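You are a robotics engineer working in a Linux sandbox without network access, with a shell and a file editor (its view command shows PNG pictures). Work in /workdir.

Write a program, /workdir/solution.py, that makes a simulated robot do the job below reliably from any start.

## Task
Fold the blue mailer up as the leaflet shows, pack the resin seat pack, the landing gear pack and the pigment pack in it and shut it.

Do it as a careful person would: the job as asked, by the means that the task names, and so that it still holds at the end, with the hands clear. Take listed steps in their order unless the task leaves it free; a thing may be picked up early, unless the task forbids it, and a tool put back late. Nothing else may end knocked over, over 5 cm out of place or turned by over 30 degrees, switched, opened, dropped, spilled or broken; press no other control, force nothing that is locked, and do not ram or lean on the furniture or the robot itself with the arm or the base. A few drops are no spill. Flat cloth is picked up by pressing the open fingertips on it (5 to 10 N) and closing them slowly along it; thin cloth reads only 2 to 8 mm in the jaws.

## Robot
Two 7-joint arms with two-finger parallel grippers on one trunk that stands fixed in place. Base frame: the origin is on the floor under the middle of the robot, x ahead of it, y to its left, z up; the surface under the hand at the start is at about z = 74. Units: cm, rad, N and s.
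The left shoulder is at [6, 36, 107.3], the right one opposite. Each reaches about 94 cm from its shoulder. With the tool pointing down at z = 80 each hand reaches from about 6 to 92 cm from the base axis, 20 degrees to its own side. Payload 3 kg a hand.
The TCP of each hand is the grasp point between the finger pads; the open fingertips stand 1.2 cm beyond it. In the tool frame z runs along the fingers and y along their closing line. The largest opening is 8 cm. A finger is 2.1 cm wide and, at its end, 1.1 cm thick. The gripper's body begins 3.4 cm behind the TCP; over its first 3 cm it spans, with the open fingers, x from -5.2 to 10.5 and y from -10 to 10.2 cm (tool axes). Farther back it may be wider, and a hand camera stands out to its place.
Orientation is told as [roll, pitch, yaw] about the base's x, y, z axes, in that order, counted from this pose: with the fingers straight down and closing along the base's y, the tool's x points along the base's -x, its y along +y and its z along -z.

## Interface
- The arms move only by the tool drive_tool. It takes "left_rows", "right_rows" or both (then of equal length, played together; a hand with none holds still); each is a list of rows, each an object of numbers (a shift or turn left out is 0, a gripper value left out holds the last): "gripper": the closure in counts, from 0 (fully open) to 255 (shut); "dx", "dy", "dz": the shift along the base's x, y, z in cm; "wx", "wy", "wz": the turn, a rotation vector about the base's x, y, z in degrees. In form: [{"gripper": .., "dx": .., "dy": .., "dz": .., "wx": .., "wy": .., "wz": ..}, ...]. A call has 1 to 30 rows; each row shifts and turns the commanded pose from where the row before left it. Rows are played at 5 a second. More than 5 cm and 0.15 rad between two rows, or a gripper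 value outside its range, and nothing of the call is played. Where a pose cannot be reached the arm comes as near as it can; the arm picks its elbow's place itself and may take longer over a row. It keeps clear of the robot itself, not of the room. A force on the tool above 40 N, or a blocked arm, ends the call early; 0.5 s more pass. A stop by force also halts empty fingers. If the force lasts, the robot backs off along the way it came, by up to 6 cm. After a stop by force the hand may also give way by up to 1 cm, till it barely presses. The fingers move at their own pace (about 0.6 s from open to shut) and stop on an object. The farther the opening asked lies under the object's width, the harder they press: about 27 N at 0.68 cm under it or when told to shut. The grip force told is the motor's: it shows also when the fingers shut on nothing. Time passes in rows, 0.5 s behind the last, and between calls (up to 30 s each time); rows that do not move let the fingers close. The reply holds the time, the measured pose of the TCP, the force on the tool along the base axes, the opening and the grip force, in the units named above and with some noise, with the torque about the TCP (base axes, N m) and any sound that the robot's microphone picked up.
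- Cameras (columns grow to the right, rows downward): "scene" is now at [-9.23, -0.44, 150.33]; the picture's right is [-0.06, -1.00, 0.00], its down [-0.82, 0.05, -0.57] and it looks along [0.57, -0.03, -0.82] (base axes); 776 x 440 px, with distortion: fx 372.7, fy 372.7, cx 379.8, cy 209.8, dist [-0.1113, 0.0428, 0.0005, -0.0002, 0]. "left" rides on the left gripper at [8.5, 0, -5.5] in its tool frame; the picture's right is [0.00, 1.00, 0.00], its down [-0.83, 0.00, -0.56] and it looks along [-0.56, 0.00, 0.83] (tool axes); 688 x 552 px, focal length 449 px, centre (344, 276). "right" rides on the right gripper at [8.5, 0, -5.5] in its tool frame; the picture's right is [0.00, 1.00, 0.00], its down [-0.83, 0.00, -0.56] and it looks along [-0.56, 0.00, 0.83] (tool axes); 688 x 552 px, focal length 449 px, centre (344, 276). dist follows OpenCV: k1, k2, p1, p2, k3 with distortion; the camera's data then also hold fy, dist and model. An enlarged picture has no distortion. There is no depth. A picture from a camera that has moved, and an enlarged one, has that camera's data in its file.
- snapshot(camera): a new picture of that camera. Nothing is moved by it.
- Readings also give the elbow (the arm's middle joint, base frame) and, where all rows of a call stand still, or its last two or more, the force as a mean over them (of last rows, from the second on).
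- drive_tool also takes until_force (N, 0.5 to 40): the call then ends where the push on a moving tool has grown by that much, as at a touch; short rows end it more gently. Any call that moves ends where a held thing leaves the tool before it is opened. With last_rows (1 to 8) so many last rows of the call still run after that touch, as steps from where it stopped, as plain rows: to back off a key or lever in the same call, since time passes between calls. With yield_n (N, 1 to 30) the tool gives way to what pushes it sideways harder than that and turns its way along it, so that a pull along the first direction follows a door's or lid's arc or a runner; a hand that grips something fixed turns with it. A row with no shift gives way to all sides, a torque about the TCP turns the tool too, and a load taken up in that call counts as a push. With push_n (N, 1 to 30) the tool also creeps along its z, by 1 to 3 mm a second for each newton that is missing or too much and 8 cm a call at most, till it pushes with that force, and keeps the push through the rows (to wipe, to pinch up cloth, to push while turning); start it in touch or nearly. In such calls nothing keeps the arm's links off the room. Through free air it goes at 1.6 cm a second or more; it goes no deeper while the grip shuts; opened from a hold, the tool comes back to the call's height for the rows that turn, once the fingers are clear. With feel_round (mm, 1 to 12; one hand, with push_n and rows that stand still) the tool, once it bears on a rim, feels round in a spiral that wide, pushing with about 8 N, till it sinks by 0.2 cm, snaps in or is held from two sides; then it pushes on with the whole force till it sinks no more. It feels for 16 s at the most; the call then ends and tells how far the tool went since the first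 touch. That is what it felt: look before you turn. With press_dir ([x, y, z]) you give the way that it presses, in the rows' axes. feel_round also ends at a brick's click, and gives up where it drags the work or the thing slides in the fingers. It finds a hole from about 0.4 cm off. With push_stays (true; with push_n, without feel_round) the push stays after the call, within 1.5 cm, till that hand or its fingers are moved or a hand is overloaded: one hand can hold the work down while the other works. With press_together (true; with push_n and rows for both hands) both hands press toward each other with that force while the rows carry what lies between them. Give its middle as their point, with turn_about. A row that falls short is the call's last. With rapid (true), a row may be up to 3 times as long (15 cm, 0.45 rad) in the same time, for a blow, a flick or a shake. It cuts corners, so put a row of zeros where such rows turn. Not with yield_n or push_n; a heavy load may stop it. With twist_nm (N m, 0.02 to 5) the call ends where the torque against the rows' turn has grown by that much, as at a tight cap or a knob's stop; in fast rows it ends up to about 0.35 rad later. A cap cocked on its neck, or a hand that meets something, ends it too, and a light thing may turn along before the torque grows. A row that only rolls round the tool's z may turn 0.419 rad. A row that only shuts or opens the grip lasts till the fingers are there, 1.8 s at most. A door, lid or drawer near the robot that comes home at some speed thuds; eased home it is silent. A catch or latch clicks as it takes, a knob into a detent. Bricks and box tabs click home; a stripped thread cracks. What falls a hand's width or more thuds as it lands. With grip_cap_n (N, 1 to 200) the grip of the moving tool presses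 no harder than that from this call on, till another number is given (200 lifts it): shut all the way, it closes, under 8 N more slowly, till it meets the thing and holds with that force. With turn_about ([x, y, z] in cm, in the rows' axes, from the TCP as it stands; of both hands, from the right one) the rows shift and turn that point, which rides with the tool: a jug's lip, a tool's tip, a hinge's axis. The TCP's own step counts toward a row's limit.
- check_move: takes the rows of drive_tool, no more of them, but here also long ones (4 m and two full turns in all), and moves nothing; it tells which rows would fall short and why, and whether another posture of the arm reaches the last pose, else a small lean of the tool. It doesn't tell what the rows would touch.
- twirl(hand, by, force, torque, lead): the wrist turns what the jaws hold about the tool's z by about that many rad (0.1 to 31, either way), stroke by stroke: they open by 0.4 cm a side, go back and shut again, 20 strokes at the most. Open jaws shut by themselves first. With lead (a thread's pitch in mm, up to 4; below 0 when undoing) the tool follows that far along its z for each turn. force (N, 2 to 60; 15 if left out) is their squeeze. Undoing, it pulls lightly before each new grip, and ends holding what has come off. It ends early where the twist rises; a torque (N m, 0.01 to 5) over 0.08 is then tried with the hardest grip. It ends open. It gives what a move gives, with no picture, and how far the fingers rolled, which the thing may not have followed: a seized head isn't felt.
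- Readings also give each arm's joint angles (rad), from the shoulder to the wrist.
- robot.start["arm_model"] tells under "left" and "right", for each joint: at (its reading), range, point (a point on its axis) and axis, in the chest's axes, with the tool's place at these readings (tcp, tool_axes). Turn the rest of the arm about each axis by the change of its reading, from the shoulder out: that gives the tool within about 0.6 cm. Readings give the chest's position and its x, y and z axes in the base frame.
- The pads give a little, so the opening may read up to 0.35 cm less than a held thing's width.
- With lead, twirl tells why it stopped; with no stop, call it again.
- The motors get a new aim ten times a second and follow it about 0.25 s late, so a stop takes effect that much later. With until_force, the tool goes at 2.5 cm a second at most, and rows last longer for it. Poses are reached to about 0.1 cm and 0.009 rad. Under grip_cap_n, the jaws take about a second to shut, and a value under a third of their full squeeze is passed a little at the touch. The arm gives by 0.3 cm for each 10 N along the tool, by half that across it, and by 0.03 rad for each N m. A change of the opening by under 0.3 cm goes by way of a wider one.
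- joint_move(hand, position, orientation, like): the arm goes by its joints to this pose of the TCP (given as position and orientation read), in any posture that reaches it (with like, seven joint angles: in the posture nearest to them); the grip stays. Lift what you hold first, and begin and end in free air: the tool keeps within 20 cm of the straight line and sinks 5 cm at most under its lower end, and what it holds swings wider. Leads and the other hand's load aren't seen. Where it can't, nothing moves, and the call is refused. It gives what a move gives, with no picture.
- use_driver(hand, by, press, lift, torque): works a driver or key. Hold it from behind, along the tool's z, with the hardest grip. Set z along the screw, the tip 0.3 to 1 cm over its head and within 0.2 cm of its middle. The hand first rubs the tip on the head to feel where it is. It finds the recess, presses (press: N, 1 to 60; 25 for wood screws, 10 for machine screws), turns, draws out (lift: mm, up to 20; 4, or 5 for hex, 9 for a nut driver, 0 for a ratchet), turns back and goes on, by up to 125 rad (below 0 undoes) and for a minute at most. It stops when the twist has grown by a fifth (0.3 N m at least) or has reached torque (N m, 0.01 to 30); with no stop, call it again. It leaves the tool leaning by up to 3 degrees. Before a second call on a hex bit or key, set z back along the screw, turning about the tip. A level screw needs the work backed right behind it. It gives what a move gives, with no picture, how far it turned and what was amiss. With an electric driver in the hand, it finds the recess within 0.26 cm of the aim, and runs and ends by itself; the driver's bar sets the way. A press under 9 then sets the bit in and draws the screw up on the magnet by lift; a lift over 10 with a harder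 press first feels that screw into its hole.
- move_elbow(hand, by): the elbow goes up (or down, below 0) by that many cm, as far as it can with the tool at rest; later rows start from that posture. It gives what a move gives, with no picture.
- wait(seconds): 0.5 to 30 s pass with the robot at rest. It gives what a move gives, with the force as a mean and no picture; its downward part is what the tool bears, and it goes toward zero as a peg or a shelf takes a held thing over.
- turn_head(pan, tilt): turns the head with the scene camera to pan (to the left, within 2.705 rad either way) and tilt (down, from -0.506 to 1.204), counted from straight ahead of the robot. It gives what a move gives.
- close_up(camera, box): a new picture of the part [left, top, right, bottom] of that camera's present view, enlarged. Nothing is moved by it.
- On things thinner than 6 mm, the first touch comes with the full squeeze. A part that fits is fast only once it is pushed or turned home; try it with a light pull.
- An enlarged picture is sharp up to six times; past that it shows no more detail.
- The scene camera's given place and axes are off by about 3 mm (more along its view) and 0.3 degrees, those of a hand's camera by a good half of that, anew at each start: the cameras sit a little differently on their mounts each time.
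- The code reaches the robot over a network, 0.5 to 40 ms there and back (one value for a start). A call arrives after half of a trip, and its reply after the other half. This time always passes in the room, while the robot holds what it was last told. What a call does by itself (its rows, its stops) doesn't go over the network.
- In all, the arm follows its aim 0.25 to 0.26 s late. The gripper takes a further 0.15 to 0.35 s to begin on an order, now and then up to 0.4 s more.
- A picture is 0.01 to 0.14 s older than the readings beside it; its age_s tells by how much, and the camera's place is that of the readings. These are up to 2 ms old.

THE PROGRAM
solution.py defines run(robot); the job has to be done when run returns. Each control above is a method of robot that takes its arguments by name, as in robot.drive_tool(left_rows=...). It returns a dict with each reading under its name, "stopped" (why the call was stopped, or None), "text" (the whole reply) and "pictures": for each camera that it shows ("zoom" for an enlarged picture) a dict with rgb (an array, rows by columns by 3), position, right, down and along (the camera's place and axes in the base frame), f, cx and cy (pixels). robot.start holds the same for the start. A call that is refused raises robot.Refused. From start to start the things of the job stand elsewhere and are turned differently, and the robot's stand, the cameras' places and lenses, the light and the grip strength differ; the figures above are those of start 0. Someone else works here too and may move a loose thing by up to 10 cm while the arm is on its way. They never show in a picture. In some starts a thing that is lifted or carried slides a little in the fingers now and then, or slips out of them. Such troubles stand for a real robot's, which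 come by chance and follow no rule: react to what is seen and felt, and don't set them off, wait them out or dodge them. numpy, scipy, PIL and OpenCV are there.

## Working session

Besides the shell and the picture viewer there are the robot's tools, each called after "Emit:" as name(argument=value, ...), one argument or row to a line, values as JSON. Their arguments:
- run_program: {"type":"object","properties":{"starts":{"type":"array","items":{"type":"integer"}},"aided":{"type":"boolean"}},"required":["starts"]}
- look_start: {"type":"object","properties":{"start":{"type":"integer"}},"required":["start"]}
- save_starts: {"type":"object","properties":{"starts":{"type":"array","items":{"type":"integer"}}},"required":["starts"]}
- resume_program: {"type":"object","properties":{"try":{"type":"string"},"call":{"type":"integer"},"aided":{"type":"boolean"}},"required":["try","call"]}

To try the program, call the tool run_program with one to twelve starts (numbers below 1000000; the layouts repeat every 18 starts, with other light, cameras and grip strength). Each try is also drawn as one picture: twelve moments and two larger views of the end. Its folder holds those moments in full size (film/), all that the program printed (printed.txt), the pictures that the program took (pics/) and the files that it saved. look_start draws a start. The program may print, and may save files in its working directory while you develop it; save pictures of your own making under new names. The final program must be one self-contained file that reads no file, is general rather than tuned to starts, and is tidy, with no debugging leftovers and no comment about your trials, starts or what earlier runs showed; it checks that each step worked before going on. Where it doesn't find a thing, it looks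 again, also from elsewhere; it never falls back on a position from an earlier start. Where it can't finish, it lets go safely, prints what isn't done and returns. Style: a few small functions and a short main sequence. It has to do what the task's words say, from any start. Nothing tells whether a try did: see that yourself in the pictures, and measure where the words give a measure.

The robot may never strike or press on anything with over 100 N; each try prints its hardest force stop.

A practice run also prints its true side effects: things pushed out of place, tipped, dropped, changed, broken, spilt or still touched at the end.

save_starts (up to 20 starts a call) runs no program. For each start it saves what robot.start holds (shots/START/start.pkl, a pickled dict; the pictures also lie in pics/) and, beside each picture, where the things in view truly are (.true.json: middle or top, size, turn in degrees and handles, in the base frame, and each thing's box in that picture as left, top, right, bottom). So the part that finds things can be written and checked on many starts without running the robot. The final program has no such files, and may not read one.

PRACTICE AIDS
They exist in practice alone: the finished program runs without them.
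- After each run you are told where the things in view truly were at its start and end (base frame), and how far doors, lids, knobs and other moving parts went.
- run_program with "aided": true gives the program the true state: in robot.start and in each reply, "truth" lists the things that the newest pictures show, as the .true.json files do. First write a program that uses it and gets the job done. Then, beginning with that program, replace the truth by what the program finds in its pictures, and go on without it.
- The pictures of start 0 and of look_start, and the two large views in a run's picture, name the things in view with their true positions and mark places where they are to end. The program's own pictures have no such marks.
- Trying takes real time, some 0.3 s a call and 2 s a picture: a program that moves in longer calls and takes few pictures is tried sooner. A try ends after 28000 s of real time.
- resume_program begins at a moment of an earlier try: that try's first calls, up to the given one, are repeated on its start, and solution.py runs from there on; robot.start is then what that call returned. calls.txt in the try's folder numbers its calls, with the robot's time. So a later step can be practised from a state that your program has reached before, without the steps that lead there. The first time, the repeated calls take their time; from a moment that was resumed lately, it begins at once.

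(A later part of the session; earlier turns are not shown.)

```bash
cd /workdir; cat solution.py
```

```text
"""Folds the blue mailer from its flat blank, packs the three packs in it and shuts it.

One hand holds the card while the other turns a crease. Card springs back, so creases are pressed past their angle.
Every step starts from a new picture, checks its own result, and is taken up again if that is not right.
"""
import re
from collections import namedtuple
from contextlib import suppress

import cv2
import numpy as np
from scipy.ndimage import binary_fill_holes, distance_transform_edt, map_coordinates
from scipy.optimize import least_squares, minimize
from scipy.spatial.transform import Rotation

TABLE = 74.0
CLEAR_OF_TRUNK = 36.3       # the least x of the mailer at which a hand fits before it
SIDE = {"left": 1, "right": -1}
OTHER = {"left": "right", "right": "left"}
DOWN = np.diag([-1.0, 1.0, -1.0])
PARK = {"left": (50, 54, TABLE + 30, 0, 0, 0), "right": (46, -30, TABLE + 32, 0, 0, 0)}
POSTURE = {"left": (-2.1, 0.7, 1.9, 2.3, -0.7, 1.2, 0.2),       # elbow out, which keeps the two wrists apart
           "right": (0.1, -0.4, 0.1, 2.5, 0.0, 1.0, 0.1)}

Pack = namedtuple("Pack", "name hue spread strength length width place")
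PACKS = (Pack("resin seat pack", 58, 24, 0.24, 6.6, 4.0, 4.7),
         Pack("landing gear pack", 355, 20, 0.17, 7.2, 3.6, -4.9),
         Pack("pigment pack", 145, 32, 0.14, 6.0, 4.2, -0.2))
PACK_HEIGHT, TRAY = 1.6, 0.4


class Failed(Exception):
    """A step did not work."""


def check(condition, trouble):
    if not condition:
        raise Failed(trouble)


# ---------------------------------------------------------------- poses
# A pose is [x, y, z, lean toward x, lean toward y, yaw], in cm and degrees.

def vec(*values):
    return np.array(values, float)


def turn_z(degrees):
    return Rotation.from_euler("z", degrees, degrees=True).as_matrix()


def axes(pose):
    lean = Rotation.from_rotvec([-pose[4], pose[3], 0], degrees=True).as_matrix()
    return lean @ turn_z(pose[5]) @ DOWN


def pose_of(point, lean=(0, 0), yaw=0, tip=(0, 0, 1.2)):
    """The pose that puts the tool's point `tip` at `point`."""
    pose = vec(*point, *lean, yaw)
    pose[:3] -= axes(pose) @ tip
    return pose


def pose_from(position, turn):
    up = turn.apply([0, 0, 1])
    lean = up[:2] / np.sinc(np.arccos(min(up[2], 1)) / np.pi)
    spin = Rotation.from_rotvec([lean[1], -lean[0], 0]) * turn
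    return vec(*position, *np.degrees(lean), spin.as_rotvec(degrees=True)[2])


def closure(opening):
    return float(np.clip(255 * (1 - opening / 8), 0, 255))


class Frame:
    """A level frame on the table; with side -1 it is mirrored left to right."""

    def __init__(self, x, y, yaw, side=1):
        self.place, self.origin, self.yaw, self.side = vec(x, y, yaw), vec(x, y, TABLE), yaw, side
        self.axes = turn_z(yaw) @ np.diag([1, side, 1])

    def mirrored(self, hand):
        return Frame(*self.place, SIDE[hand])

    def near(self, other, shift, turn):
        return np.all(np.abs(self.place - other.place) < (*shift, turn))

    def points(self, local):
        return self.origin + np.asarray(local) @ self.axes.T

    def local(self, point):
        return (point - self.origin) @ self.axes

    def pose(self, point, lean=(0, 0), yaw=0, tip=(0, 0, 1.2)):
        return pose_of(self.points(point), self.axes[:2, :2] @ lean,
                       self.yaw + self.side * yaw, vec(*tip) * [1, self.side, 1])

    def turned(self, pose, degrees, pivot):
        """The pose turned by a rotation vector about a point, both in this frame."""
        turn = self.axes @ Rotation.from_rotvec(degrees, degrees=True).as_matrix() @ self.axes.T
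        pivot = self.points(pivot)
        return pose_from(pivot + turn @ (pose[:3] - pivot), Rotation.from_matrix(turn @ axes(pose) @ DOWN))

    def pitched(self, pose, degrees, x, z):
        """The pose turned about the frame's cross line through (x, z), its top toward +x."""
        return self.turned(pose, (0, degrees, 0), (x, 0, z))


def raised(pose, height):
    return pose + [0, 0, height, 0, 0, 0]


def backed(pose, distance):
    return pose - [*axes(pose)[:, 2] * distance, 0, 0, 0]


# ---------------------------------------------------------------- arms

class Arms:
    """Drives the hands through absolute poses, keeps the latest readings and counts the clicks that are heard."""

    def __init__(self, robot):
        self.robot, self.reading, self.clicks = robot, robot.start, 0
        self.aim = {hand: self.pose(hand) for hand in SIDE}

    def call(self, name, **arguments):
        reply = getattr(self.robot, name)(**arguments)
        if "left_position" in reply:
            self.reading = reply
        self.clicks += "click" in str(reply.get("heard"))
        return reply

    def pose(self, hand):
        return pose_from(self.reading[hand + "_position"],
                         Rotation.from_euler("xyz", self.reading[hand + "_orientation"]))

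    def force(self, hand):
        return vec(*self.reading[hand + "_force"])

    def width(self, hand):
        return self.reading[hand + "_width"]

    def move(self, paths, step=4.0, opening=None, still=0, touch=False, **options):
        """Play a list of poses (or one pose) for each hand; tells whether the move was stopped."""
        paths = {hand: np.vstack([self.aim[hand], path]) for hand, path in paths.items()}
        legs = np.abs([np.diff(path, axis=0) for path in paths.values()])
        turns = np.linalg.norm(legs[..., 3:5], axis=2) + legs[..., 5]
        sizes = np.maximum(np.linalg.norm(legs[..., :3], axis=2) / step, turns / min(8.4, 5 * step)).max(axis=0)
        times = np.concatenate([[0]] + [leg + np.arange(1, count + 1) / count for leg, count
                                        in enumerate(np.maximum(1, np.ceil(sizes - 1e-6)))])
        if sizes[-1] * step > 1.5 < step:
            times = np.insert(times, -1, times[-1] - vec(0.4, 0.1) * (times[-1] - times[-2]))
        times = np.append(times, [times[-1]] * still)
        dense = {hand: np.column_stack([np.interp(times, np.arange(len(path)), column) for column in path.T])
                 for hand, path in paths.items()}
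        widths = [None] * len(times)
        if opening is not None:
            widths = np.interp(times, np.linspace(0, times[-1], np.size(opening)), np.ravel(opening))
        for first in range(0, len(times) - 1, 30):
            parts = {hand: poses[first:first + 31] for hand, poses in dense.items()}
            rows = {hand + "_rows": self.rows(poses, widths[first:]) for hand, poses in parts.items()}
            stopped = self.call("drive_tool", **rows, **options)["stopped"]
            self.aim.update({hand: poses[-1] for hand, poses in parts.items()})
            if stopped:
                resting = {hand: self.aim[hand] for hand in SIDE if hand not in paths}
                self.aim = {hand: self.pose(hand) for hand in SIDE}
                slipped = re.search(r"row (\d+).*left the tool", stopped)
                check(touch or slipped, "a move was stopped: " + stopped)
                if resting:
                    self.move(resting, step=0.3)
                if not slipped:
                    return True
                done = first + int(slipped[1])
                return self.move({hand: poses[done:] for hand, poses in dense.items()}, step,
                                 None if opening is None else widths[done - 1:], touch=touch, **options)
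        for hand in paths:
            miss = self.pose(hand) - self.aim[hand]
            if np.linalg.norm(miss[:3]) > (3 if touch else 1.6) or np.linalg.norm(miss[3:]) > 7:
                self.aim[hand] = self.pose(hand)
                raise Failed("the %s hand fell short of its pose" % hand)
        return False

    @staticmethod
    def rows(poses, openings):
        rows = []
        for before, after, opening in zip(poses, poses[1:], openings[1:]):
            turn = Rotation.from_matrix(axes(after) @ axes(before).T).as_rotvec(degrees=True)
            rows.append(dict(zip(("dx", "dy", "dz", "wx", "wy", "wz"), map(float, [*(after - before)[:3], *turn]))))
            if opening is not None:
                rows[-1]["gripper"] = closure(opening)
        return rows

    def go(self, hand, *poses, **options):
        return self.move({hand: np.array(poses)}, **options)

    def grip(self, hand, opening, **options):
        self.go(hand, self.aim[hand], opening=opening, **options)

    def rise(self, hand, height):
        if self.aim[hand][2] < TABLE + height:
            self.go(hand, raised(self.aim[hand], TABLE + height - self.aim[hand][2]))

    def fly(self, hand, *poses, height=14, opening=None):
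        """Go to the first pose by way of free air above it, then on through the others."""
        over = (raised(pose, max(0, TABLE + height - pose[2])) for pose in (self.aim[hand], poses[0]))
        self.go(hand, *over, *poses, opening=opening)

    def park(self, hand):
        """Take the hand out of the way and unwind its arm."""
        if np.allclose(self.aim[hand], PARK[hand], atol=1):
            return
        self.fly(hand, vec(*PARK[hand]) + (0, 12 * (hand == "right"), 0, 0, 0, 0), height=24 if hand == "left" else 16)
        self.call("joint_move", hand=hand, position=list(PARK[hand][:3]), orientation=[0, 0, 0], like=list(POSTURE[hand]))
        self.aim[hand] = self.pose(hand)

    def clear(self):
        for hand in SIDE:
            self.park(hand)

    def pinch(self, hand, thing, least, most, **options):
        self.grip(hand, 0, still=2, touch=True, **options)
        check(least < self.width(hand) < most, "the %s hand did not catch %s" % (hand, thing))

    def bear(self, hand, newtons):
        """From near a touch, press down with about this force and keep it."""
        self.go(hand, self.aim[hand], still=2, touch=True)
        for _ in range(14):
            force = self.force(hand)[2]
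            if abs(newtons - force) < 0.12 * newtons + 0.7:
                break
            drop, step = (np.clip(0.033 * (newtons - force), -0.5, 0.5), 0.25) if force > 1.5 else (0.25, 0.09)
            self.go(hand, raised(self.aim[hand], -drop), step=step, still=2, touch=True)
        check(self.force(hand)[2] > newtons / 2, "the %s hand found nothing to bear on" % hand)

    def wait(self, seconds):
        self.call("wait", seconds=seconds)


# ---------------------------------------------------------------- the mailer's shape
# Its frame lies under the middle of the base: x runs toward the lid, y to the left.

BACK, END, MID = 5.15, 9.8, 0.15        # the creases round the base, and half the card's thickness
WALL, LID, FLAP, WING = 5.8, 9.9, 5.15, 8.7


def polar(degrees, along, across=0.0):
    """The point that lies `along` a panel turned by so many degrees, and `across` behind it."""
    c, s = np.cos(np.radians(degrees)), np.sin(np.radians(degrees))
    return along * c + across * s, along * s - across * c


def flat_face(half):
    return vec(*[(x, y, 2 * MID) for x, y in half], *[(x, -y, 2 * MID) for x, y in half[::-1]])


def block(length, width, height):
    square = vec((-1, -1), (1, -1), (1, 1), (-1, 1)) * (length / 2, width / 2)
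    low, high = (np.column_stack([square, [z] * 4]) for z in (0, height))
    return [low, high] + [vec(low[k - 1], low[k], high[k], high[k - 1]) for k in range(4)]


def wall_face(angle, rest):
    """The back wall with its ears and with what lies beyond, raised by the angle."""
    face = flat_face([(5.15, 9.45), (5.4, 13.7), (5.8, 14.1), (9.1, 14.1), (10.6, 11.6), (10.75, 9.5), *rest])
    x, z = polar(angle, face[:, 0] - BACK, -MID)
    return np.column_stack([BACK + x, face[:, 1], MID + z])


def front_face(angle):
    return wall_face(angle, [(10.95, 9.5)]) * (-1, 1, 1)


def lid_face(angle):
    return wall_face(angle, [(11.25, 9.2), (11.65, 10.2), (13.1, 11.9), (15.3, 13.55), (18.4, 13.55), (20.1, 8.75),
                             (20.85, 8.75), (20.85, 8.3), (24, 8.3), (25.3, 7.7), (26, 6.2)])


def inside(box, place):
    return np.all(np.abs(box.local(place.origin)) < (3.6, 7.4, 1))


FRONT, STANDING = front_face(0), front_face(85)
LEFT = flat_face([(0, 5.3), (15.65, 5.3), (15.8, 4.85), (16.35, 4.85), (21.8, 4.55), (21.8, 0.9), (22.1, 0.8)])[:, [1, 0, 2]]
RIGHT = LEFT * (1, -1, 1)
SHELL = [face + (0, 0, 0.5) for face in block(10.6, 19.9, 5.6)]     # its foot is lost in shadow
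BLANK = [FRONT, LEFT, RIGHT, lid_face(0)]


# ---------------------------------------------------------------- seeing

def joined(mask, pixels):
    """The mask with its gaps of less than so many pixels closed."""
    return cv2.morphologyEx(mask.astype(np.uint8), cv2.MORPH_CLOSE, np.ones((pixels, pixels), np.uint8))


class View:
    """A picture with its camera; `error` is the shift and the turn of the camera on its mount."""

    def __init__(self, picture, error=(0,) * 6):
        self.place, self.error = vec(*picture["position"]), vec(*error)
        self.axes = vec(picture["right"], picture["down"], picture["along"])
        self.focal, self.centre = picture["f"], vec(picture["cx"], picture["cy"]) - 0.5
        rgb = cv2.GaussianBlur(picture["rgb"].astype(np.float32), (0, 0), 0.8)
        self.rgb = rgb / np.median(rgb[rgb[..., 0] >= np.percentile(rgb[..., 0], 70)], axis=0)
        red, _, blue = cv2.split(self.rgb)
        self.blue = binary_fill_holes(joined(blue - red > 0.2 * (blue + red) + 0.02, 7))
        self.rim = np.where(self.blue, 0.5 - distance_transform_edt(self.blue), distance_transform_edt(~self.blue) - 0.5)

    def local(self, points):
        turn = Rotation.from_rotvec(self.error[3:], degrees=True).as_matrix()
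        return (points - self.place) @ self.axes.T @ turn + self.error[:3]

    def project(self, points):
        local = self.local(points)
        return self.centre + self.focal * local[..., :2] / np.maximum(local[..., 2:], 1)

    def sample(self, image, points, outside=0.0):
        pixels = np.moveaxis(self.project(points), -1, 0)[::-1]
        return map_coordinates(image.astype(np.float32), pixels, order=1, cval=outside)

    def gaps(self, points):
        """How far outside the blue the points appear, in cm."""
        return self.sample(self.rim, points, 99) * self.local(points)[..., 2] / self.focal

    def on_plane(self, pixel, height):
        ray = vec(*(pixel - self.centre) / self.focal, 1) @ self.axes
        return self.place + ray * (TABLE + height - self.place[2]) / ray[2]

    def cover(self, box, faces):
        mask = np.zeros(self.blue.shape, np.uint8)
        for face in faces:
            cv2.fillPoly(mask, [np.rint(self.project(box.points(face))).astype(np.int32)], 1)
        return mask

    def outline(self, box, faces, behind=()):
        """Points on those edges of the faces that should show against the table."""
        points = np.vstack([np.linspace(a, b, 1 + int(np.linalg.norm(b - a) / 0.4), endpoint=False)
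                            for face in faces for a, b in zip(face, np.roll(face, 1, axis=0))])
        inner = cv2.erode(self.cover(box, [*faces, *behind]), np.ones((3, 3), np.uint8))
< truncated lines 340-615 >

def fold_back_ear(arms, box, hand):
    angles = span(-15, 170, 15)
    openings = np.interp(angles, [110, 170], [8, 1])
    path = [back_ear_pose(box, hand, *step) for step in zip(angles, openings)]
    aside = path[0] + [0.5, 6 * SIDE[hand], 2.5, 0, 0, 0]
    arms.fly(hand, raised(aside, 4), opening=8)
    arms.go(hand, aside, path[0], step=1.2)
    arms.go(hand, *path[1:], step=1.2, opening=openings)
    arms.wait(8)
    arms.go(hand, *path[-2:5:-1], step=1.5, opening=openings[:5:-1])
    arms.go(hand, path[6] + [-1, 7 * SIDE[hand], 3, 0, 0, 0])


def stand_lid(arms, box, hand):
    """Push the lid from behind till the back wall stands upright."""
    def behind(angle, y=6.8):
        x, z = polar(angle, 18, 1.25)
        return box.mirrored(hand).pose((BACK + x, y, MID + z), (0, 40), 70)

    arms.fly(hand, behind(52, 16), opening=0, height=22)
    arms.go(hand, *map(behind, span(52, 96)), step=2.5)
    arms.go(hand, behind(80), behind(80, 16), step=2)


def raise_side(arms, box, hand):
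    side, holder = box.mirrored(hand), OTHER[hand]

    def under(angle):
        reach, depth = (12.0, 1.6) if angle < 46 else (10.4, 0)
        y, z = polar(angle, reach, MID)
        return side.pose((-2.8, END + y, MID + z), (0, 44), 90, tip=(0.9, 0, 1.2 - depth))

    held = arms.aim[holder]
    eased = raised(held, 0.5)
    arms.fly(hand, under(14) + [0, 4.5 * SIDE[hand], 0, 0, 0, 0], height=6, opening=0)
    arms.go(holder, eased, side.turned(eased, (8, 0, 0), (0, -22 if hand == "left" else -12, 0)), step=1.5)
    arms.go(hand, under(14), step=1.5)
    arms.go(holder, eased, held, step=0.8)
    arms.go(hand, *map(under, span(14, 87)), step=1.2)
    arms.go(hand, straddle(side, 10.3, 10.2, 0, 20, 1.1), step=1.5)


def straddle(side, y, z, opening, lean, back=0):
    return side.pose((-0.9, y, z), (0, lean), tip=(0, -opening / 2 - back, 1.2))


def roll_side(arms, box, hand):
    side = box.mirrored(hand)
    over = [straddle(side, 9.7 + y, 6.15 + z, 4.4, 18, 1.1) for y, z in (polar(angle, 4.1) for angle in (110, 135, 160))]
    down = [straddle(side, y, z, 4.4, lean) for y, z, lean in ((6.5, 6.2, 15), (6.5, 4.5, 6), (6.5, 3, 0), (6.6, 1.8, 0))]
    arms.go(hand, straddle(side, 10.3, 10.2, 4.4, 20, 1.1), step=0.5, opening=(0, 4.4), touch=True)
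    arms.go(hand, *over, *down, step=0.7)
    arms.go(hand, side.pose((-0.9, 9.45, 1.6)), step=0.2, opening=(4.4, 2.2), touch=True, grip_cap_n=200)
    clicks = arms.clicks
    for opening, newtons in ((2.2, 8), (0.7, 22), (0.92, 30), (1.6, 5), (0.45, 12), (0.92, 30)) * 2:
        if arms.clicks == clicks:       # the palm bears on the wall while the fingers sweep the tab over its slot
            arms.grip(hand, opening, still=3, touch=True)
            arms.bear(hand, newtons)
    let_go(arms, hand, 3)


# ---------------------------------------------------------------- the lid

LID_HINGE = WALL + MID
TILT = 7        # of the open lid, back from upright


def fold_flap(arms, box):
    """Start the flap's crease between the fingers, then buckle it under the palm, leaving it springy."""
    def palm(ahead, up, lean=0):
        pose = box.pose((BACK - ahead, 4, LID_HINGE + LID + up), yaw=-90, tip=(0, 0, -3.74))
        return box.pitched(box.pitched(pose, -lean, BACK, LID_HINGE + LID), TILT, BACK, MID)

    arms.fly("left", palm(0, FLAP + 6), palm(0, FLAP + 0.3), opening=5, height=28)
    arms.pinch("left", "the flap", 0.12, 0.5, grip_cap_n=200)
    arms.go("left", *(palm(0, FLAP, lean) for lean in span(0, 32)), step=1)
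    arms.grip("left", 8, touch=True)
    arms.go("left", palm(2.4, 4.0), palm(2.4, 0.7), palm(2.4, 0.7, 28), step=0.8)
    arms.wait(4)
    arms.go("left", palm(2.4, 0.7), palm(2.4, 10), step=2)


def fold_wing(arms, box, hand):
    """Push the wing round with shut fingers, then pinch it against the lid."""
    def at(ahead, out, opening):
        pose = box.mirrored(hand).pose((BACK - ahead, WING + out, 10.8), (0, 72), 90, tip=(0, opening / 2, 1.2))
        return box.pitched(pose, TILT, BACK, MID)

    arms.fly(hand, at(-3.2, 6, 0), at(-3.2, 3.2, 0), opening=0, height=26)
    arms.go(hand, at(0.5, 3.4, 0), at(2.4, 2.2, 0), at(2.7, 0.3, 0), step=1)
    arms.go(hand, at(2.7, 0.3, 4.2), step=0.4, opening=(0, 4.2), touch=True)
    arms.go(hand, at(2.3, -2.6, 4.2), step=1)
    arms.go(hand, at(0.8, -3.1, 1), step=0.15, opening=(4.2, 1), touch=True)
    arms.pinch(hand, "the lid's wing", 0.45, 1.0, grip_cap_n=200)
    arms.grip(hand, 5, touch=True)
    arms.go(hand, at(3.4, -1, 5), at(3.4, 5, 5), step=1.5)


def hold_wall(arms, box):
    arms.fly("left", box.pose((-8, 14, 12), (-10, 0)), box.pose((-3.8, 9.45, 7.5), (-10, 0)),
             box.pose((-3.2, 9.45, 4), (-10, 0)), opening=3, height=12)
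    arms.pinch("left", "the side wall", 0.6, 1.3, grip_cap_n=200)
    arms.bear("left", 12)


def tuck_lid(arms, box):
    """Take the corner of lid and flap between the fingertips, and steer the flap in behind the front wall."""
    def corner(angle, opening=4.4):
        keys = [-7, 15, 40, 58, 66, 76, 82, 90]
        x, z = polar(90 + angle, LID - np.interp(angle, keys, [3.4, 3.6, 4.1, 4.6, 4.6, 4.2, 3.6, 3.6]), MID)
        point = BACK + np.interp(angle, [-7, 5], [0.7, 0]) + x, 0, LID_HINGE + z
        lean = np.interp(angle, keys, [31, 12, -3, -9, -14, -5, 4, 6])
        return box.pose(point, (lean, 0), -90, tip=(0, opening / 2, 1.2))

    arms.fly("left", raised(backed(corner(-TILT), 4), 2.2), opening=4.4, height=24)
    arms.go("left", *map(corner, span(-TILT, 87, 4)), step=0.5, grip_cap_n=8)
    arms.bear("left", 10)
    arms.go("left", raised(arms.aim["left"], 4), step=0.5)


def press_lid(arms, box):
    arms.fly("left", box.pose((-2.5, 0, 7.2), yaw=-90), opening=0, height=11)
    arms.bear("left", 10)
    arms.wait(10)
    arms.go("left", raised(arms.aim["left"], 3), step=0.5)


# ---------------------------------------------------------------- moving things

def slide(arms, box, goal, right):
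    """Shift the flat blank with a fingertip behind its left wall and one behind (1) or before (-1) its right wall."""
    def tips(frame, gap, height):       # leaning, so that they glide on an edge
        return {hand: frame.mirrored(hand).pose((sign * (6.35 + gap), 14.5, height), (0, -6), tip=(0, -1.1, 1.2))
                for hand, sign in (("left", 1), ("right", right))}

    def play(*places, **options):
        arms.move({hand: [tips(*place)[hand] for place in places] for hand in SIDE}, **options)

    play((box, 0.3, 16), (box, 0.3, 0.7), opening=0)
    play((box, 0.3, -0.05), step=0.09, still=3, touch=True)
    if max(arms.force(hand)[2] for hand in SIDE) < 8:
        shares = np.linspace(0, 1, 2 + int(abs(goal.yaw - box.yaw) / 6))[1:]
        play(*((Frame(*box.place + share * (goal.place - box.place)), 0.3 * (right < 0), -0.05) for share in shares),
             step=0.7, touch=True)
    arms.move({hand: [raised(arms.aim[hand], 1), raised(arms.aim[hand], 16)] for hand in SIDE})


def carry(arms, eyes, place, faces, lid=84, hand="left", wall=90):
    """Draw the mailer over the table by its front wall, which stands at the angle `wall`, till it is in place."""
    goal = Frame(max(place[0], eyes.edge + 8), *place[1:])
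    for _ in range(3):
        box = eyes.find(faces, lid)
        if box.near(goal, (1, 1.5), 3):
            return box
        here, there = (wall_grip(frame, hand, wall) for frame in (box, goal))
        take_front(arms, hand, here)
        arms.go(hand, raised(here, 0.4), raised(there, 0.4), there, step=1.2)
        let_go(arms, hand)
        eyes.box = goal
    raise Failed("the mailer does not come to its place")


def pick(arms, eyes, pack):
    """Come down on the pack, looking at it anew from each height, and take it across its width."""
    place, height = eyes.find_pack(pack), 9
    for _ in range(8):
        arms.fly("right", place.pose((-1.1, 0, height)), opening=pack.width + 2, height=height + 1.2)
        place, before = eyes.through("right").pack(pack) or eyes.find_pack(pack), place
        steady = np.linalg.norm(place.origin - before.origin) < 1.5
        if steady and height < 9:
            break
        height = 3.5 if steady else 9
    else:
        raise Failed("the %s is not seen steadily" % pack.name)
    arms.go("right", place.pose((-1.1, 0, 2.7)), place.pose((-1.1, 0, 0.85)), step=0.5, until_force=10)
    arms.pinch("right", "the " + pack.name, pack.width - 0.6, pack.width + 0.4, grip_cap_n=25)


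def stow(arms, box, pack):
    """Lay the held pack into its place, leaning the hand away from the nearer side wall."""
    def at(height):
        return box.pose((-0.7, pack.place, height), (0, -2.5 * pack.place))

    arms.fly("right", box.pose((-1.5, -24, 9.5)), at(9.5), height=9.5)
    check(arms.width("right") > pack.width - 1, "the %s slipped out" % pack.name)
    arms.go("right", at(2.1), step=0.8, until_force=10)
    arms.grip("right", pack.width + 0.6, still=2, touch=True)
    arms.go("right", at(9.5), step=1.5)


# ---------------------------------------------------------------- the job's steps

def bring_to_edge(arms, eyes):
    goal = Frame(max(eyes.edge + 6, CLEAR_OF_TRUNK), 21, 0)
    for _ in range(8):
        box = eyes.find([FRONT, LEFT, RIGHT], 0)
        if box.near(goal, (0.35, 2.5), 2):
            return
        lined_up = box.place[0] > goal.place[0] and box.near(goal, (8, 2), 8)
        eyes.box = Frame(goal.place[0], box.place[1], 0) if lined_up else Frame(*goal.place + (3.5, 0, 0))
        slide(arms, box, eyes.box, 1 if lined_up else -1)
    raise Failed("the blank does not come to the table's edge")


def start_lid(arms, eyes):
    bring_to_edge(arms, eyes)
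    if eyes.angle(lid_face) < 34:
        raise_lid(arms, eyes.box, eyes.edge)
        eyes.find([FRONT, LEFT, RIGHT], 46)
        check(eyes.angle(lid_face) >= 34, "the lid stayed down")


def stand_front(arms, eyes):
    box = eyes.find([LEFT, RIGHT], 46, FRONT)
    angle = eyes.angle(front_face, 60)
    check(angle > 34 or box.place[0] < eyes.edge + 7.6 and abs(box.yaw) < 6, "no finger fits under the front wall")
    fold_front_wall(arms, box, angle - 10 if angle > 34 else -7)
    eyes.find([LEFT, RIGHT, STANDING], 46)
    check(not eyes.sees_card((-8.2, -5, 2.2), (-8.2, 5, 2.2)), "the front wall stayed down")


def stand_back(arms, eyes):
    box = carry(arms, eyes, (53.5, 34, 12), [LEFT, RIGHT, STANDING], 46, "right", 84)
    hold_side(arms, box, "right")
    fold_back_wall(arms, box)
    fold_back_ear(arms, box, "left")
    eyes.find([LEFT, RIGHT, STANDING], 68)
    check(eyes.angle(lid_face) > 52, "the back wall sank back")
    check(not eyes.sees_card((5.9, 12, 2.7)), "the left back ear stands out")


def form_left(arms, eyes):
    box = eyes.find([LEFT, RIGHT, STANDING], 68)
    if eyes.sees_card((0, 19, 0.3)):
        hold_front(arms, box, "right", 86)
        fold_front_ear(arms, box, "left")
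        arms.go("left", box.pose((0, 26, 20)))
        stand_lid(arms, box, "left")
        raise_side(arms, box, "left")
        arms.go("right", box.pitched(arms.aim["right"], 4, -BACK, MID), step=1)
        roll_side(arms, box, "left")
        let_go(arms, "right")
        eyes.find([*SHELL, RIGHT], 84)
    check(eyes.sees_rolled("left"), "the left side's tab is not in its slot")


def form_right(arms, eyes):
    box = carry(arms, eyes, (48, 31, 4), [*SHELL, RIGHT])
    if eyes.sees_card((0, -19, 0.3)):
        hold_front(arms, box, "left", 90)
        fold_back_ear(arms, box, "right")
        arms.fly("right", vec(*PARK["right"]))
        eyes.look()
        check(not eyes.sees_card((5.5, -12, 2.7)), "the right back ear stands out")
        fold_front_ear(arms, box, "right")
        raise_side(arms, box, "right")
        roll_side(arms, box, "right")
        let_go(arms, "left")
        eyes.find(SHELL, 84)
    check(eyes.sees_rolled("right"), "the right side's tab is not in its slot")


def put_in(arms, eyes, pack):
    box = carry(arms, eyes, (49, 19, 14), SHELL)
    place = eyes.view.pack(pack)
    if place and not inside(box, place) or not eyes.sees_packed(pack):
        pick(arms, eyes, pack)
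        stow(arms, box, pack)
        check(eyes.sees_packed(pack), "the %s is not in the mailer" % pack.name)


def turn_flap(arms, eyes):
    box = eyes.find(SHELL, 84)
    hold_front(arms, box, "right", 90, 5.7, 4.4, 41)
    fold_flap(arms, box)
    let_go(arms, "right")
    eyes.find(SHELL, 84)
    check(not eyes.sees_card((7.4, -5, 18.7), (7.4, 0, 18.7), (7.4, 5, 18.7)), "the flap stayed straight")


def turn_left_wing(arms, eyes):
    box = carry(arms, eyes, (48, 30, -7), SHELL)
    hold_front(arms, box, "right", 90, 5.7, 4.4, 41)
    fold_wing(arms, box, "left")
    let_go(arms, "right")


def turn_right_wing(arms, eyes):
    box = eyes.find(SHELL, 84)
    hold_wall(arms, box)
    fold_wing(arms, box, "right")
    arms.go("right", box.pose((0, -26, 22), (0, -30), -30))
    let_go(arms, "left", 3)


def shut(arms, eyes):
    box = eyes.find(SHELL, 84)
    tuck_lid(arms, box)
    press_lid(arms, box)
    eyes.find(SHELL)
    check(eyes.sees_shut(), "the lid did not stay shut")
    arms.clear()


def recover(arms):
    """Set down a pack that is held, let go, and back out along the fingers."""
    if arms.width("right") > 3 and arms.reading["right_gripper_force"] > 5:
        arms.go("right", raised(arms.aim["right"], TABLE + 2 - arms.aim["right"][2]), touch=True, until_force=4)
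    for hand in SIDE:
        arms.grip(hand, arms.width(hand) + 1.5, touch=True, grip_cap_n=200)
    for hand in SIDE:
        if arms.aim[hand][2] < TABLE + 22:
            arms.go(hand, backed(arms.aim[hand], 9), step=1.5, touch=True)
        arms.aim[hand] = arms.pose(hand)


def attempt(arms, eyes, step, *things):
    for _ in range(4):
        try:
            step(arms, eyes, *things)
            return True
        except (Failed, arms.robot.Refused) as trouble:
            print("Trouble:", trouble)
            with suppress(Failed, arms.robot.Refused):
                recover(arms)
    return False


def run(robot):
    arms = Arms(robot)
    eyes = Eyes(arms)
    steps = [("find the mailer", lambda arms, eyes: eyes.begin()),
             ("raise the lid", start_lid),
             ("fold the front wall", stand_front),
             ("fold the back wall", stand_back),
             ("form the left side", form_left),
             ("form the right side", form_right),
             *(("pack the " + pack.name, put_in, pack) for pack in PACKS),
             ("fold the flap", turn_flap),
             ("fold the left wing", turn_left_wing),
             ("fold the right wing", turn_right_wing),
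             ("shut the lid", shut)]
    for done, (name, *step) in enumerate(steps):
        if not attempt(arms, eyes, *step):
            print("Not done:", ", ".join(name for name, *_ in steps[done:]))
            with suppress(Failed, robot.Refused):
                arms.clear()
            return
    print("The mailer is folded, packed and shut.")
```

```bash
cd /workdir; sed -n 338,617p solution.py
```

```text
                            for face in faces for a, b in zip(face, np.roll(face, 1, axis=0))])
        inner = cv2.erode(self.cover(box, [*faces, *behind]), np.ones((3, 3), np.uint8))
        return points[self.sample(inner, box.points(points), 1) < 0.9]

    def agreement(self, box, faces, behind=()):
        gaps = self.gaps(box.points(self.outline(box, faces, behind)))
        return np.sum(np.abs(gaps) < 0.3) / max(len(gaps), 30)

    def fit(self, box, faces, behind=()):
        for scale in (0.6, 0.3, 0.15):
            points = self.outline(box, faces, behind)
            if len(points) > 30:
                box = Frame(*least_squares(lambda place: self.gaps(Frame(*place).points(points)), box.place,
                                           loss="cauchy", f_scale=scale, x_scale=(1, 1, 4)).x)
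        return box

    def search(self, box, faces, shift, turn):
        """The place near the given one where the outline of the faces runs best along the rim of the blue."""
        points = self.outline(box, faces)[::3]
        shifts = np.mgrid[-shift:shift + 0.1, -shift:shift + 0.1, :1].reshape(3, -1, 1).transpose(1, 2, 0)
        yaws = box.yaw + np.arange(-turn, turn + 1, 4)
        costs = [np.minimum(np.abs(self.gaps(Frame(*box.place[:2], yaw).points(points) + shifts)), 1.2).sum(axis=1)
                 for yaw in yaws]
        best_yaw, best_shift = np.unravel_index(np.argmin(costs), np.shape(costs))
        return Frame(*(box.origin + shifts[best_shift, 0])[:2], yaws[best_yaw])

    def pack(self, pack):
        """The frame under a pack, from the hull of its colour, or None."""
        hue, strength, value = cv2.split(cv2.cvtColor(self.rgb, cv2.COLOR_RGB2HSV))
        vivid = strength * np.minimum(1, 1.6 * value) > pack.strength
        mask = joined(vivid & (np.abs((hue - pack.hue + 180) % 360 - 180) < pack.spread), 5)
        corners = np.vstack(block(pack.length, pack.width, PACK_HEIGHT)[:2]) + (0, 0, TRAY)

        def misfit(place, hull):
            shape = cv2.convexHull(self.project(Frame(*place).points(corners)).astype(np.float32))
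            common = cv2.intersectConvexConvex(shape, hull)[0]
            return 1 - common / (cv2.contourArea(shape) + cv2.contourArea(hull) - common)

        hulls = [cv2.convexHull(blob)[:, 0].astype(np.float32) for blob
                 in cv2.findContours(mask, cv2.RETR_EXTERNAL, cv2.CHAIN_APPROX_SIMPLE)[0] if cv2.contourArea(blob) > 40]
        guesses = [(vec(*self.on_plane(hull.mean(axis=0), 1.2)[:2], yaw), hull) for hull in hulls for yaw in range(0, 180, 15)]
        guesses = [(place, hull) for place, hull in guesses if 28 < place[0] < 88 and -48 < place[1] < 45]
        if not guesses:
            return None
        first, hull = min(guesses, key=lambda guess: misfit(*guess))
        best = minimize(misfit, first, (hull,), "Nelder-Mead", options={"initial_simplex": first + np.eye(4, 3) * (0.5, 0.5, 6)})
        return Frame(*best.x[:2], (best.x[2] + 90) % 180 - 90) if best.fun < 0.45 else None


class Eyes:
    """Keeps track of the mailer with the head camera, which it first sets right against a hand's camera."""

    def __init__(self, arms):
        self.arms, self.error, self.box, self.view, self.edge, self.window = arms, np.zeros(6), None, None, None, None

    def begin(self):
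        camera = self.arms.robot.start["pictures"]["scene"]
        centre, half = vec(camera["cx"], camera["cy"]), camera["f"] * vec(0.56, 0.32)
        self.window = [int(value) for value in (*centre - half, *centre + half)]
        self.arms.call("turn_head", pan=0.08, tilt=0.87)
        self.find(BLANK)
        self.calibrate()
        self.edge = self.table_edge()

    def look(self):
        self.view = View(self.arms.call("close_up", camera="scene", box=self.window)["pictures"]["zoom"], self.error)
        return self.view

    def through(self, hand):
        return View(self.arms.call("snapshot", camera=hand)["pictures"][hand])

    def views(self, hand):
        """Pictures of the table: from the head, with the hands out of the way, then from a hand at several places."""
        self.arms.clear()
        yield self.look()
        for x, y in ((42, 22), (56, 22), (46, 4)):
            self.arms.fly(hand, pose_of((x, y * SIDE[hand], TABLE + 32), (5, 0)), opening=8)
            view = self.through(hand)
            self.arms.clear()
            yield view

    def find(self, faces, lid=None, *loose):
        """The mailer's frame, from the faces that lie firm; the lid, at about that angle, and loose faces may hide them."""
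        behind = [] if lid is None else [lid_face(lid), *loose]
        for self.view in self.views("left"):
            near = self.box or Frame(54, 14, 0)
            for shift, turn in ((0, 0), (12, 32), (22, 88))[0 if self.box else 2:]:
                box = self.view.fit(self.view.search(near, faces + behind, shift, turn), faces, behind)
                share = self.view.agreement(box, faces, behind)
                if share > 0.6 and abs(box.yaw - near.yaw) < turn + 20:
                    self.box = box
                    return box
        raise Failed("the mailer is not seen in the shape that it should have")

    def find_pack(self, pack):
        for view in self.views("right"):
            place = view.pack(pack)
            if place:
                return place
        raise Failed("the %s is not seen" % pack.name)

    def sees_card(self, *points):
        """Whether the latest picture shows blue at all these points of the mailer's frame."""
        gaps = self.view.gaps(self.box.points(points))
        return np.all(gaps < 0)

    def sees_rolled(self, hand):
        """A side wall whose tab is out of its slot springs outward."""
        return not any(self.sees_card((0, y * SIDE[hand], z)) for y, z in ((12.4, 4.6), (19, 0.3)))

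    def sees_packed(self, pack):
        self.arms.fly("right", self.box.pose((-1.5, 0, 14)), height=12)
        place = self.through("right").pack(pack)
        return place is not None and inside(self.box, place)

    def sees_shut(self):
        """From the side, nothing blue may stand above the walls or before the front one."""
        self.arms.fly("left", self.box.pose((0, 24, 10), (0, 35), -90), opening=8)
        view = self.through("left")
        gaps = view.gaps(self.box.points([(-4, -8.5, 6.7), (-6.6, 8, 4), (0, 9.9, 3)]))
        return min(gaps[:2]) > 0 > gaps[2]

    def angle(self, face, most=100):
        """The angle at which a face stands in the latest picture."""
        return max(range(0, most, 2), key=lambda angle: self.view.agreement(self.box, [face(angle)], [LEFT, RIGHT]))

    def calibration_poses(self):
        return [pose_of((max(self.box.place[0] + 2, 48), self.box.place[1], TABLE + 28), yaw=yaw) for yaw in (-80, 70)]

    def calibrate(self):
        """See the blank through the left hand's camera from two sides, and solve for both cameras' errors."""
        views = []
        for pose in self.calibration_poses():
            self.arms.fly("left", pose)
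            views.append(self.through("left"))
        box = self.find(BLANK)
        views.append(self.view)
        outlines = [view.outline(box, BLANK) for view in views]

        def gaps(values):
            views[0].error = views[1].error = values[3:9]
            views[2].error = values[9:]
            return np.concatenate([view.gaps(Frame(*values[:3]).points(points)) for view, points in zip(views, outlines)]
                                  + [0.25 * values[3:]])

        values = vec(*box.place, *np.zeros(12))
        for scale in (0.6, 0.12):
            values = least_squares(gaps, values, loss="cauchy", f_scale=scale).x
        self.box, self.error = Frame(*values[:3]), values[9:]

    def table_edge(self):
        """The x at which the table's top ends in front."""
        grid = np.mgrid[22:60:0.1, -15:35:0.5, TABLE:TABLE + 1].squeeze().transpose(1, 2, 0)
        light = np.median(np.log(self.view.sample(self.view.rgb[..., 2], grid) + 0.05), axis=1)
        rise = light[6:] - light[:-6]
        lit = light[6:] > np.median(light[-60:]) - 0.5
        return grid[3 + np.argmax(rise * lit), 0, 0]


# ---------------------------------------------------------------- folding

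def span(first, last, step=10):
    return np.linspace(first, last, 2 + int(abs(last - first) / step))


def wall_grip(box, hand, angle, y=5.7, z=3.8, lean=35):
    """The grip on the front wall, which stands at that angle; the hand leans out of the other's way."""
    pose = box.mirrored(hand).pose((-BACK, y, z), (0, lean), -90)
    return box.pitched(pose, angle - 90, -BACK, MID)


def take_front(arms, hand, grip):
    arms.fly(hand, backed(grip, 14), grip, opening=4)
    arms.pinch(hand, "the front wall", 0.15, 0.5, grip_cap_n=200)


def hold_front(arms, box, hand, *grip):
    take_front(arms, hand, wall_grip(box, hand, *grip))
    arms.bear(hand, 15)


def let_go(arms, hand, opening=4):
    arms.grip(hand, opening, touch=True)
    arms.go(hand, backed(arms.aim[hand], 12))


def fold_front_wall(arms, box, first):
    """While the left hand holds the base down, lift the wall from the angle `first` and press it well past upright."""
    def under(angle):
        reach, depth = np.interp(angle, [55, 60, 150], [5.8, 4.7, 4.4]), np.interp(angle, [0, 25, 55, 60], [2.0, 1.7, 1.2, 0])
        x, z = polar(angle, reach, MID)
        lean = np.interp(angle, [15, 55, 90, 130, 160], [-30, -35, -35, -30, -25]), np.interp(angle, [50, 130], [-11, -24])
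        y = np.interp(angle, [30, 95, 135], [-4.5, -6, -7.8])
        return box.pose((-BACK - x, y, MID + z), lean, 90, tip=(0, 4, 1.2 - depth))

    arms.fly("right", backed(under(first), 4), opening=8, height=9)
    arms.go("right", under(first), step=1)
    arms.fly("left", box.pose((0.5, 5, 1.0), (22, 11), 6), opening=0, height=16)
    arms.bear("left", 29)
    arms.go("left", arms.aim["left"] - [0.3, 0, 0, 0, 0, 0], still=2)
    arms.go("right", *map(under, span(first, 148, 5)), step=1)
    press_on(arms, "right", map(under, range(152, 166, 4)), 10)
    arms.go("right", *map(under, span(148, 60)), step=1)
    arms.go("left", arms.aim["left"] + [1, 1, 1.5, 0, 0, 0], arms.aim["left"] + [3, 12, 4, 0, 0, 0])


def fold_front_ear(arms, box, hand):
    def behind(angle):
        y, x = polar(angle, 3.3, 1.2)
        pose = box.mirrored(hand).pose((x - BACK, 9.45 + y, 2.6), (0, 22), -90, tip=(0, 3.05, 1.2))
        return box.pitched(pose, -6, -BACK, MID)

    arms.fly(hand, behind(-45), opening=5, height=8)
    arms.go(hand, *map(behind, span(-45, 150, 15)), step=1.2)
    arms.go(hand, wall_grip(box, hand, 84, 6.8, 2.6, 22), step=1)
    arms.pinch(hand, "the front ear", 0.48, 1.0, grip_cap_n=200)
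    arms.wait(4)
    let_go(arms, hand, 5)


def raise_lid(arms, box, edge):
    """Rock the blank over the table's edge, slip a finger under the flap and lift."""
    def under(angle, y=6.8):
        x, z = polar(angle, 17.6)
        return box.pose((BACK + x, y, MID + z), (9, 37), 66, tip=(0.9, 0, 1.2))

    arms.fly("right", box.pose((-6.1, -3, 0.9), yaw=90), opening=6.6)
    arms.bear("right", 26)
    held = arms.aim["right"]
    arms.fly("left", under(8, 11), opening=0)
    arms.go("right", box.pitched(raised(held, 0.65), -14, edge - box.place[0], 0), step=1)
    arms.go("left", under(8), step=1.5)
    arms.go("right", held, step=1)
    arms.go("left", *map(under, span(8, 90)), step=2)
    arms.wait(6)
    arms.go("left", *map(under, span(90, 33)), under(33, 14), step=2)
    arms.rise("left", 24)
    arms.rise("right", 6)


def press_on(arms, hand, path, seconds):
    """Follow the poses till the card pushes back hard, and stay till the crease has set."""
    for pose in path:
        arms.go(hand, pose, step=0.4, still=3, touch=True)
        if np.linalg.norm(arms.force(hand)) > 12:
            break
    arms.wait(seconds)


def hold_side(arms, box, hand):
    arms.fly(hand, box.mirrored(hand).pose((0, 19.3, 1.6), (0, 18), -90), opening=6.4, height=10)
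    arms.bear(hand, 28)


def fold_back_wall(arms, box):
    def behind(angle, reach=19.0):
        reach, depth = (20.85, 2) if angle < 80 else (reach, 0)
        x, z = polar(angle, reach, MID)
        return box.pose((BACK + x, 0, MID + z), (np.interp(angle, [60, 120], [0, 22]), 6), tip=(0.9, 0, 1.2 - depth))

    arms.fly("left", behind(35) + [2, 0, 0, 0, 0, 0], opening=0, height=22)
    arms.go("left", *map(behind, span(35, 132)), step=2)
    arms.go("left", behind(132, 4.8), step=2)
    press_on(arms, "left", [behind(angle, 4.8) for angle in range(138, 164, 4)], 15)
    arms.go("left", *[behind(angle, 4.8) for angle in span(135, 112)], behind(112, 19), *map(behind, span(112, 70)), step=1.5)
    arms.rise("left", 24)
    arms.go("left", box.pose((9, 26, 23)))


def back_ear_pose(box, hand, angle, opening):
    """The outer finger behind the ear; the hand swings round the lid's wing as the ear turns."""
    keys = [-15, 20, 50, 80, 100, 125, 170]
    y, x = polar(angle, np.interp(angle, [-15, 100, 140], [4.2, 3.9, 3.6]), np.interp(angle, [-15, 20, 170], [2.5, 1.3, 1.0]))
    lean = np.interp(angle, [-15, 80], [-1, -12]), np.interp(angle, keys, [61, 58, 55, 51, 36, 22, 15])
    yaw = np.interp(angle, keys, [-52, -46, -40, -34, -15, -3, 0])
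    give = np.interp(angle, [110, 170], [0, 1.6 if hand == "left" else 0.2])
    point = BACK - x + give, 9.45 + y, np.interp(angle, [80, 140], [3.7, 3.1])
    return box.mirrored(hand).pose(point, lean, yaw, tip=(0, opening / 2 + 0.55, 1.2))
```

```bash
cd /workdir; cat runs/108_start106/printed.txt; sed -n '268,$p' runs/108_start106/calls.txt | cut -c1-220
```

```text
Trouble: the pigment pack slipped out
Trouble: a move was stopped: stopped in row 4 (right hand): the force on the tool passed its limit at 44 N (the readings are from after the stop); the commanded pose is now the measured one
Trouble: a move was stopped: stopped in row 4 (right hand): the force on the tool passed its limit at 40 N (the readings are from after the stop); the commanded pose is now the measured one
Trouble: a move was stopped: stopped in row 4 (right hand): the force on the tool passed its limit at 40 N (the readings are from after the stop); the commanded pose is now the measured one
Not done: pack the pigment pack, fold the flap, fold the left wing, fold the right wing, shut the lid
268 606.5 s drive_tool
269 606.6 s snapshot
270 608.1 s drive_tool
271 608.1 s snapshot
272 610.0 s drive_tool
273 612.4 s drive_tool
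274 616.6 s drive_tool
275 617.3 s drive_tool
276 618.0 s drive_tool
277 619.2 s drive_tool
278 620.3 s drive_tool
279 622.0 s drive_tool
280 625.0 s drive_tool
281 626.5 s joint_move
282 626.5 s close_up
283 626.9 s close_up
284 630.8 s drive_tool
285 630.8 s snapshot
286 632.3 s drive_tool
287 633.3 s drive_tool
288 635.2 s drive_tool
289 637.0 s drive_tool
290 639.5 s drive_tool
291 640.5 s joint_move
292 640.6 s close_up
293 640.9 s close_up
294 644.8 s drive_tool
295 644.8 s snapshot
296 646.2 s drive_tool
297 647.4 s drive_tool
298 648.3 s drive_tool
299 650.0 s drive_tool
300 652.5 s drive_tool
301 653.6 s joint_move
302 653.6 s close_up
303 654.0 s close_up
304 657.9 s drive_tool
305 657.9 s snapshot
306 659.4 s drive_tool
307 660.1 s drive_tool
308 661.0 s drive_tool
309 662.7 s drive_tool
310 665.2 s drive_tool
311 666.3 s joint_move
```

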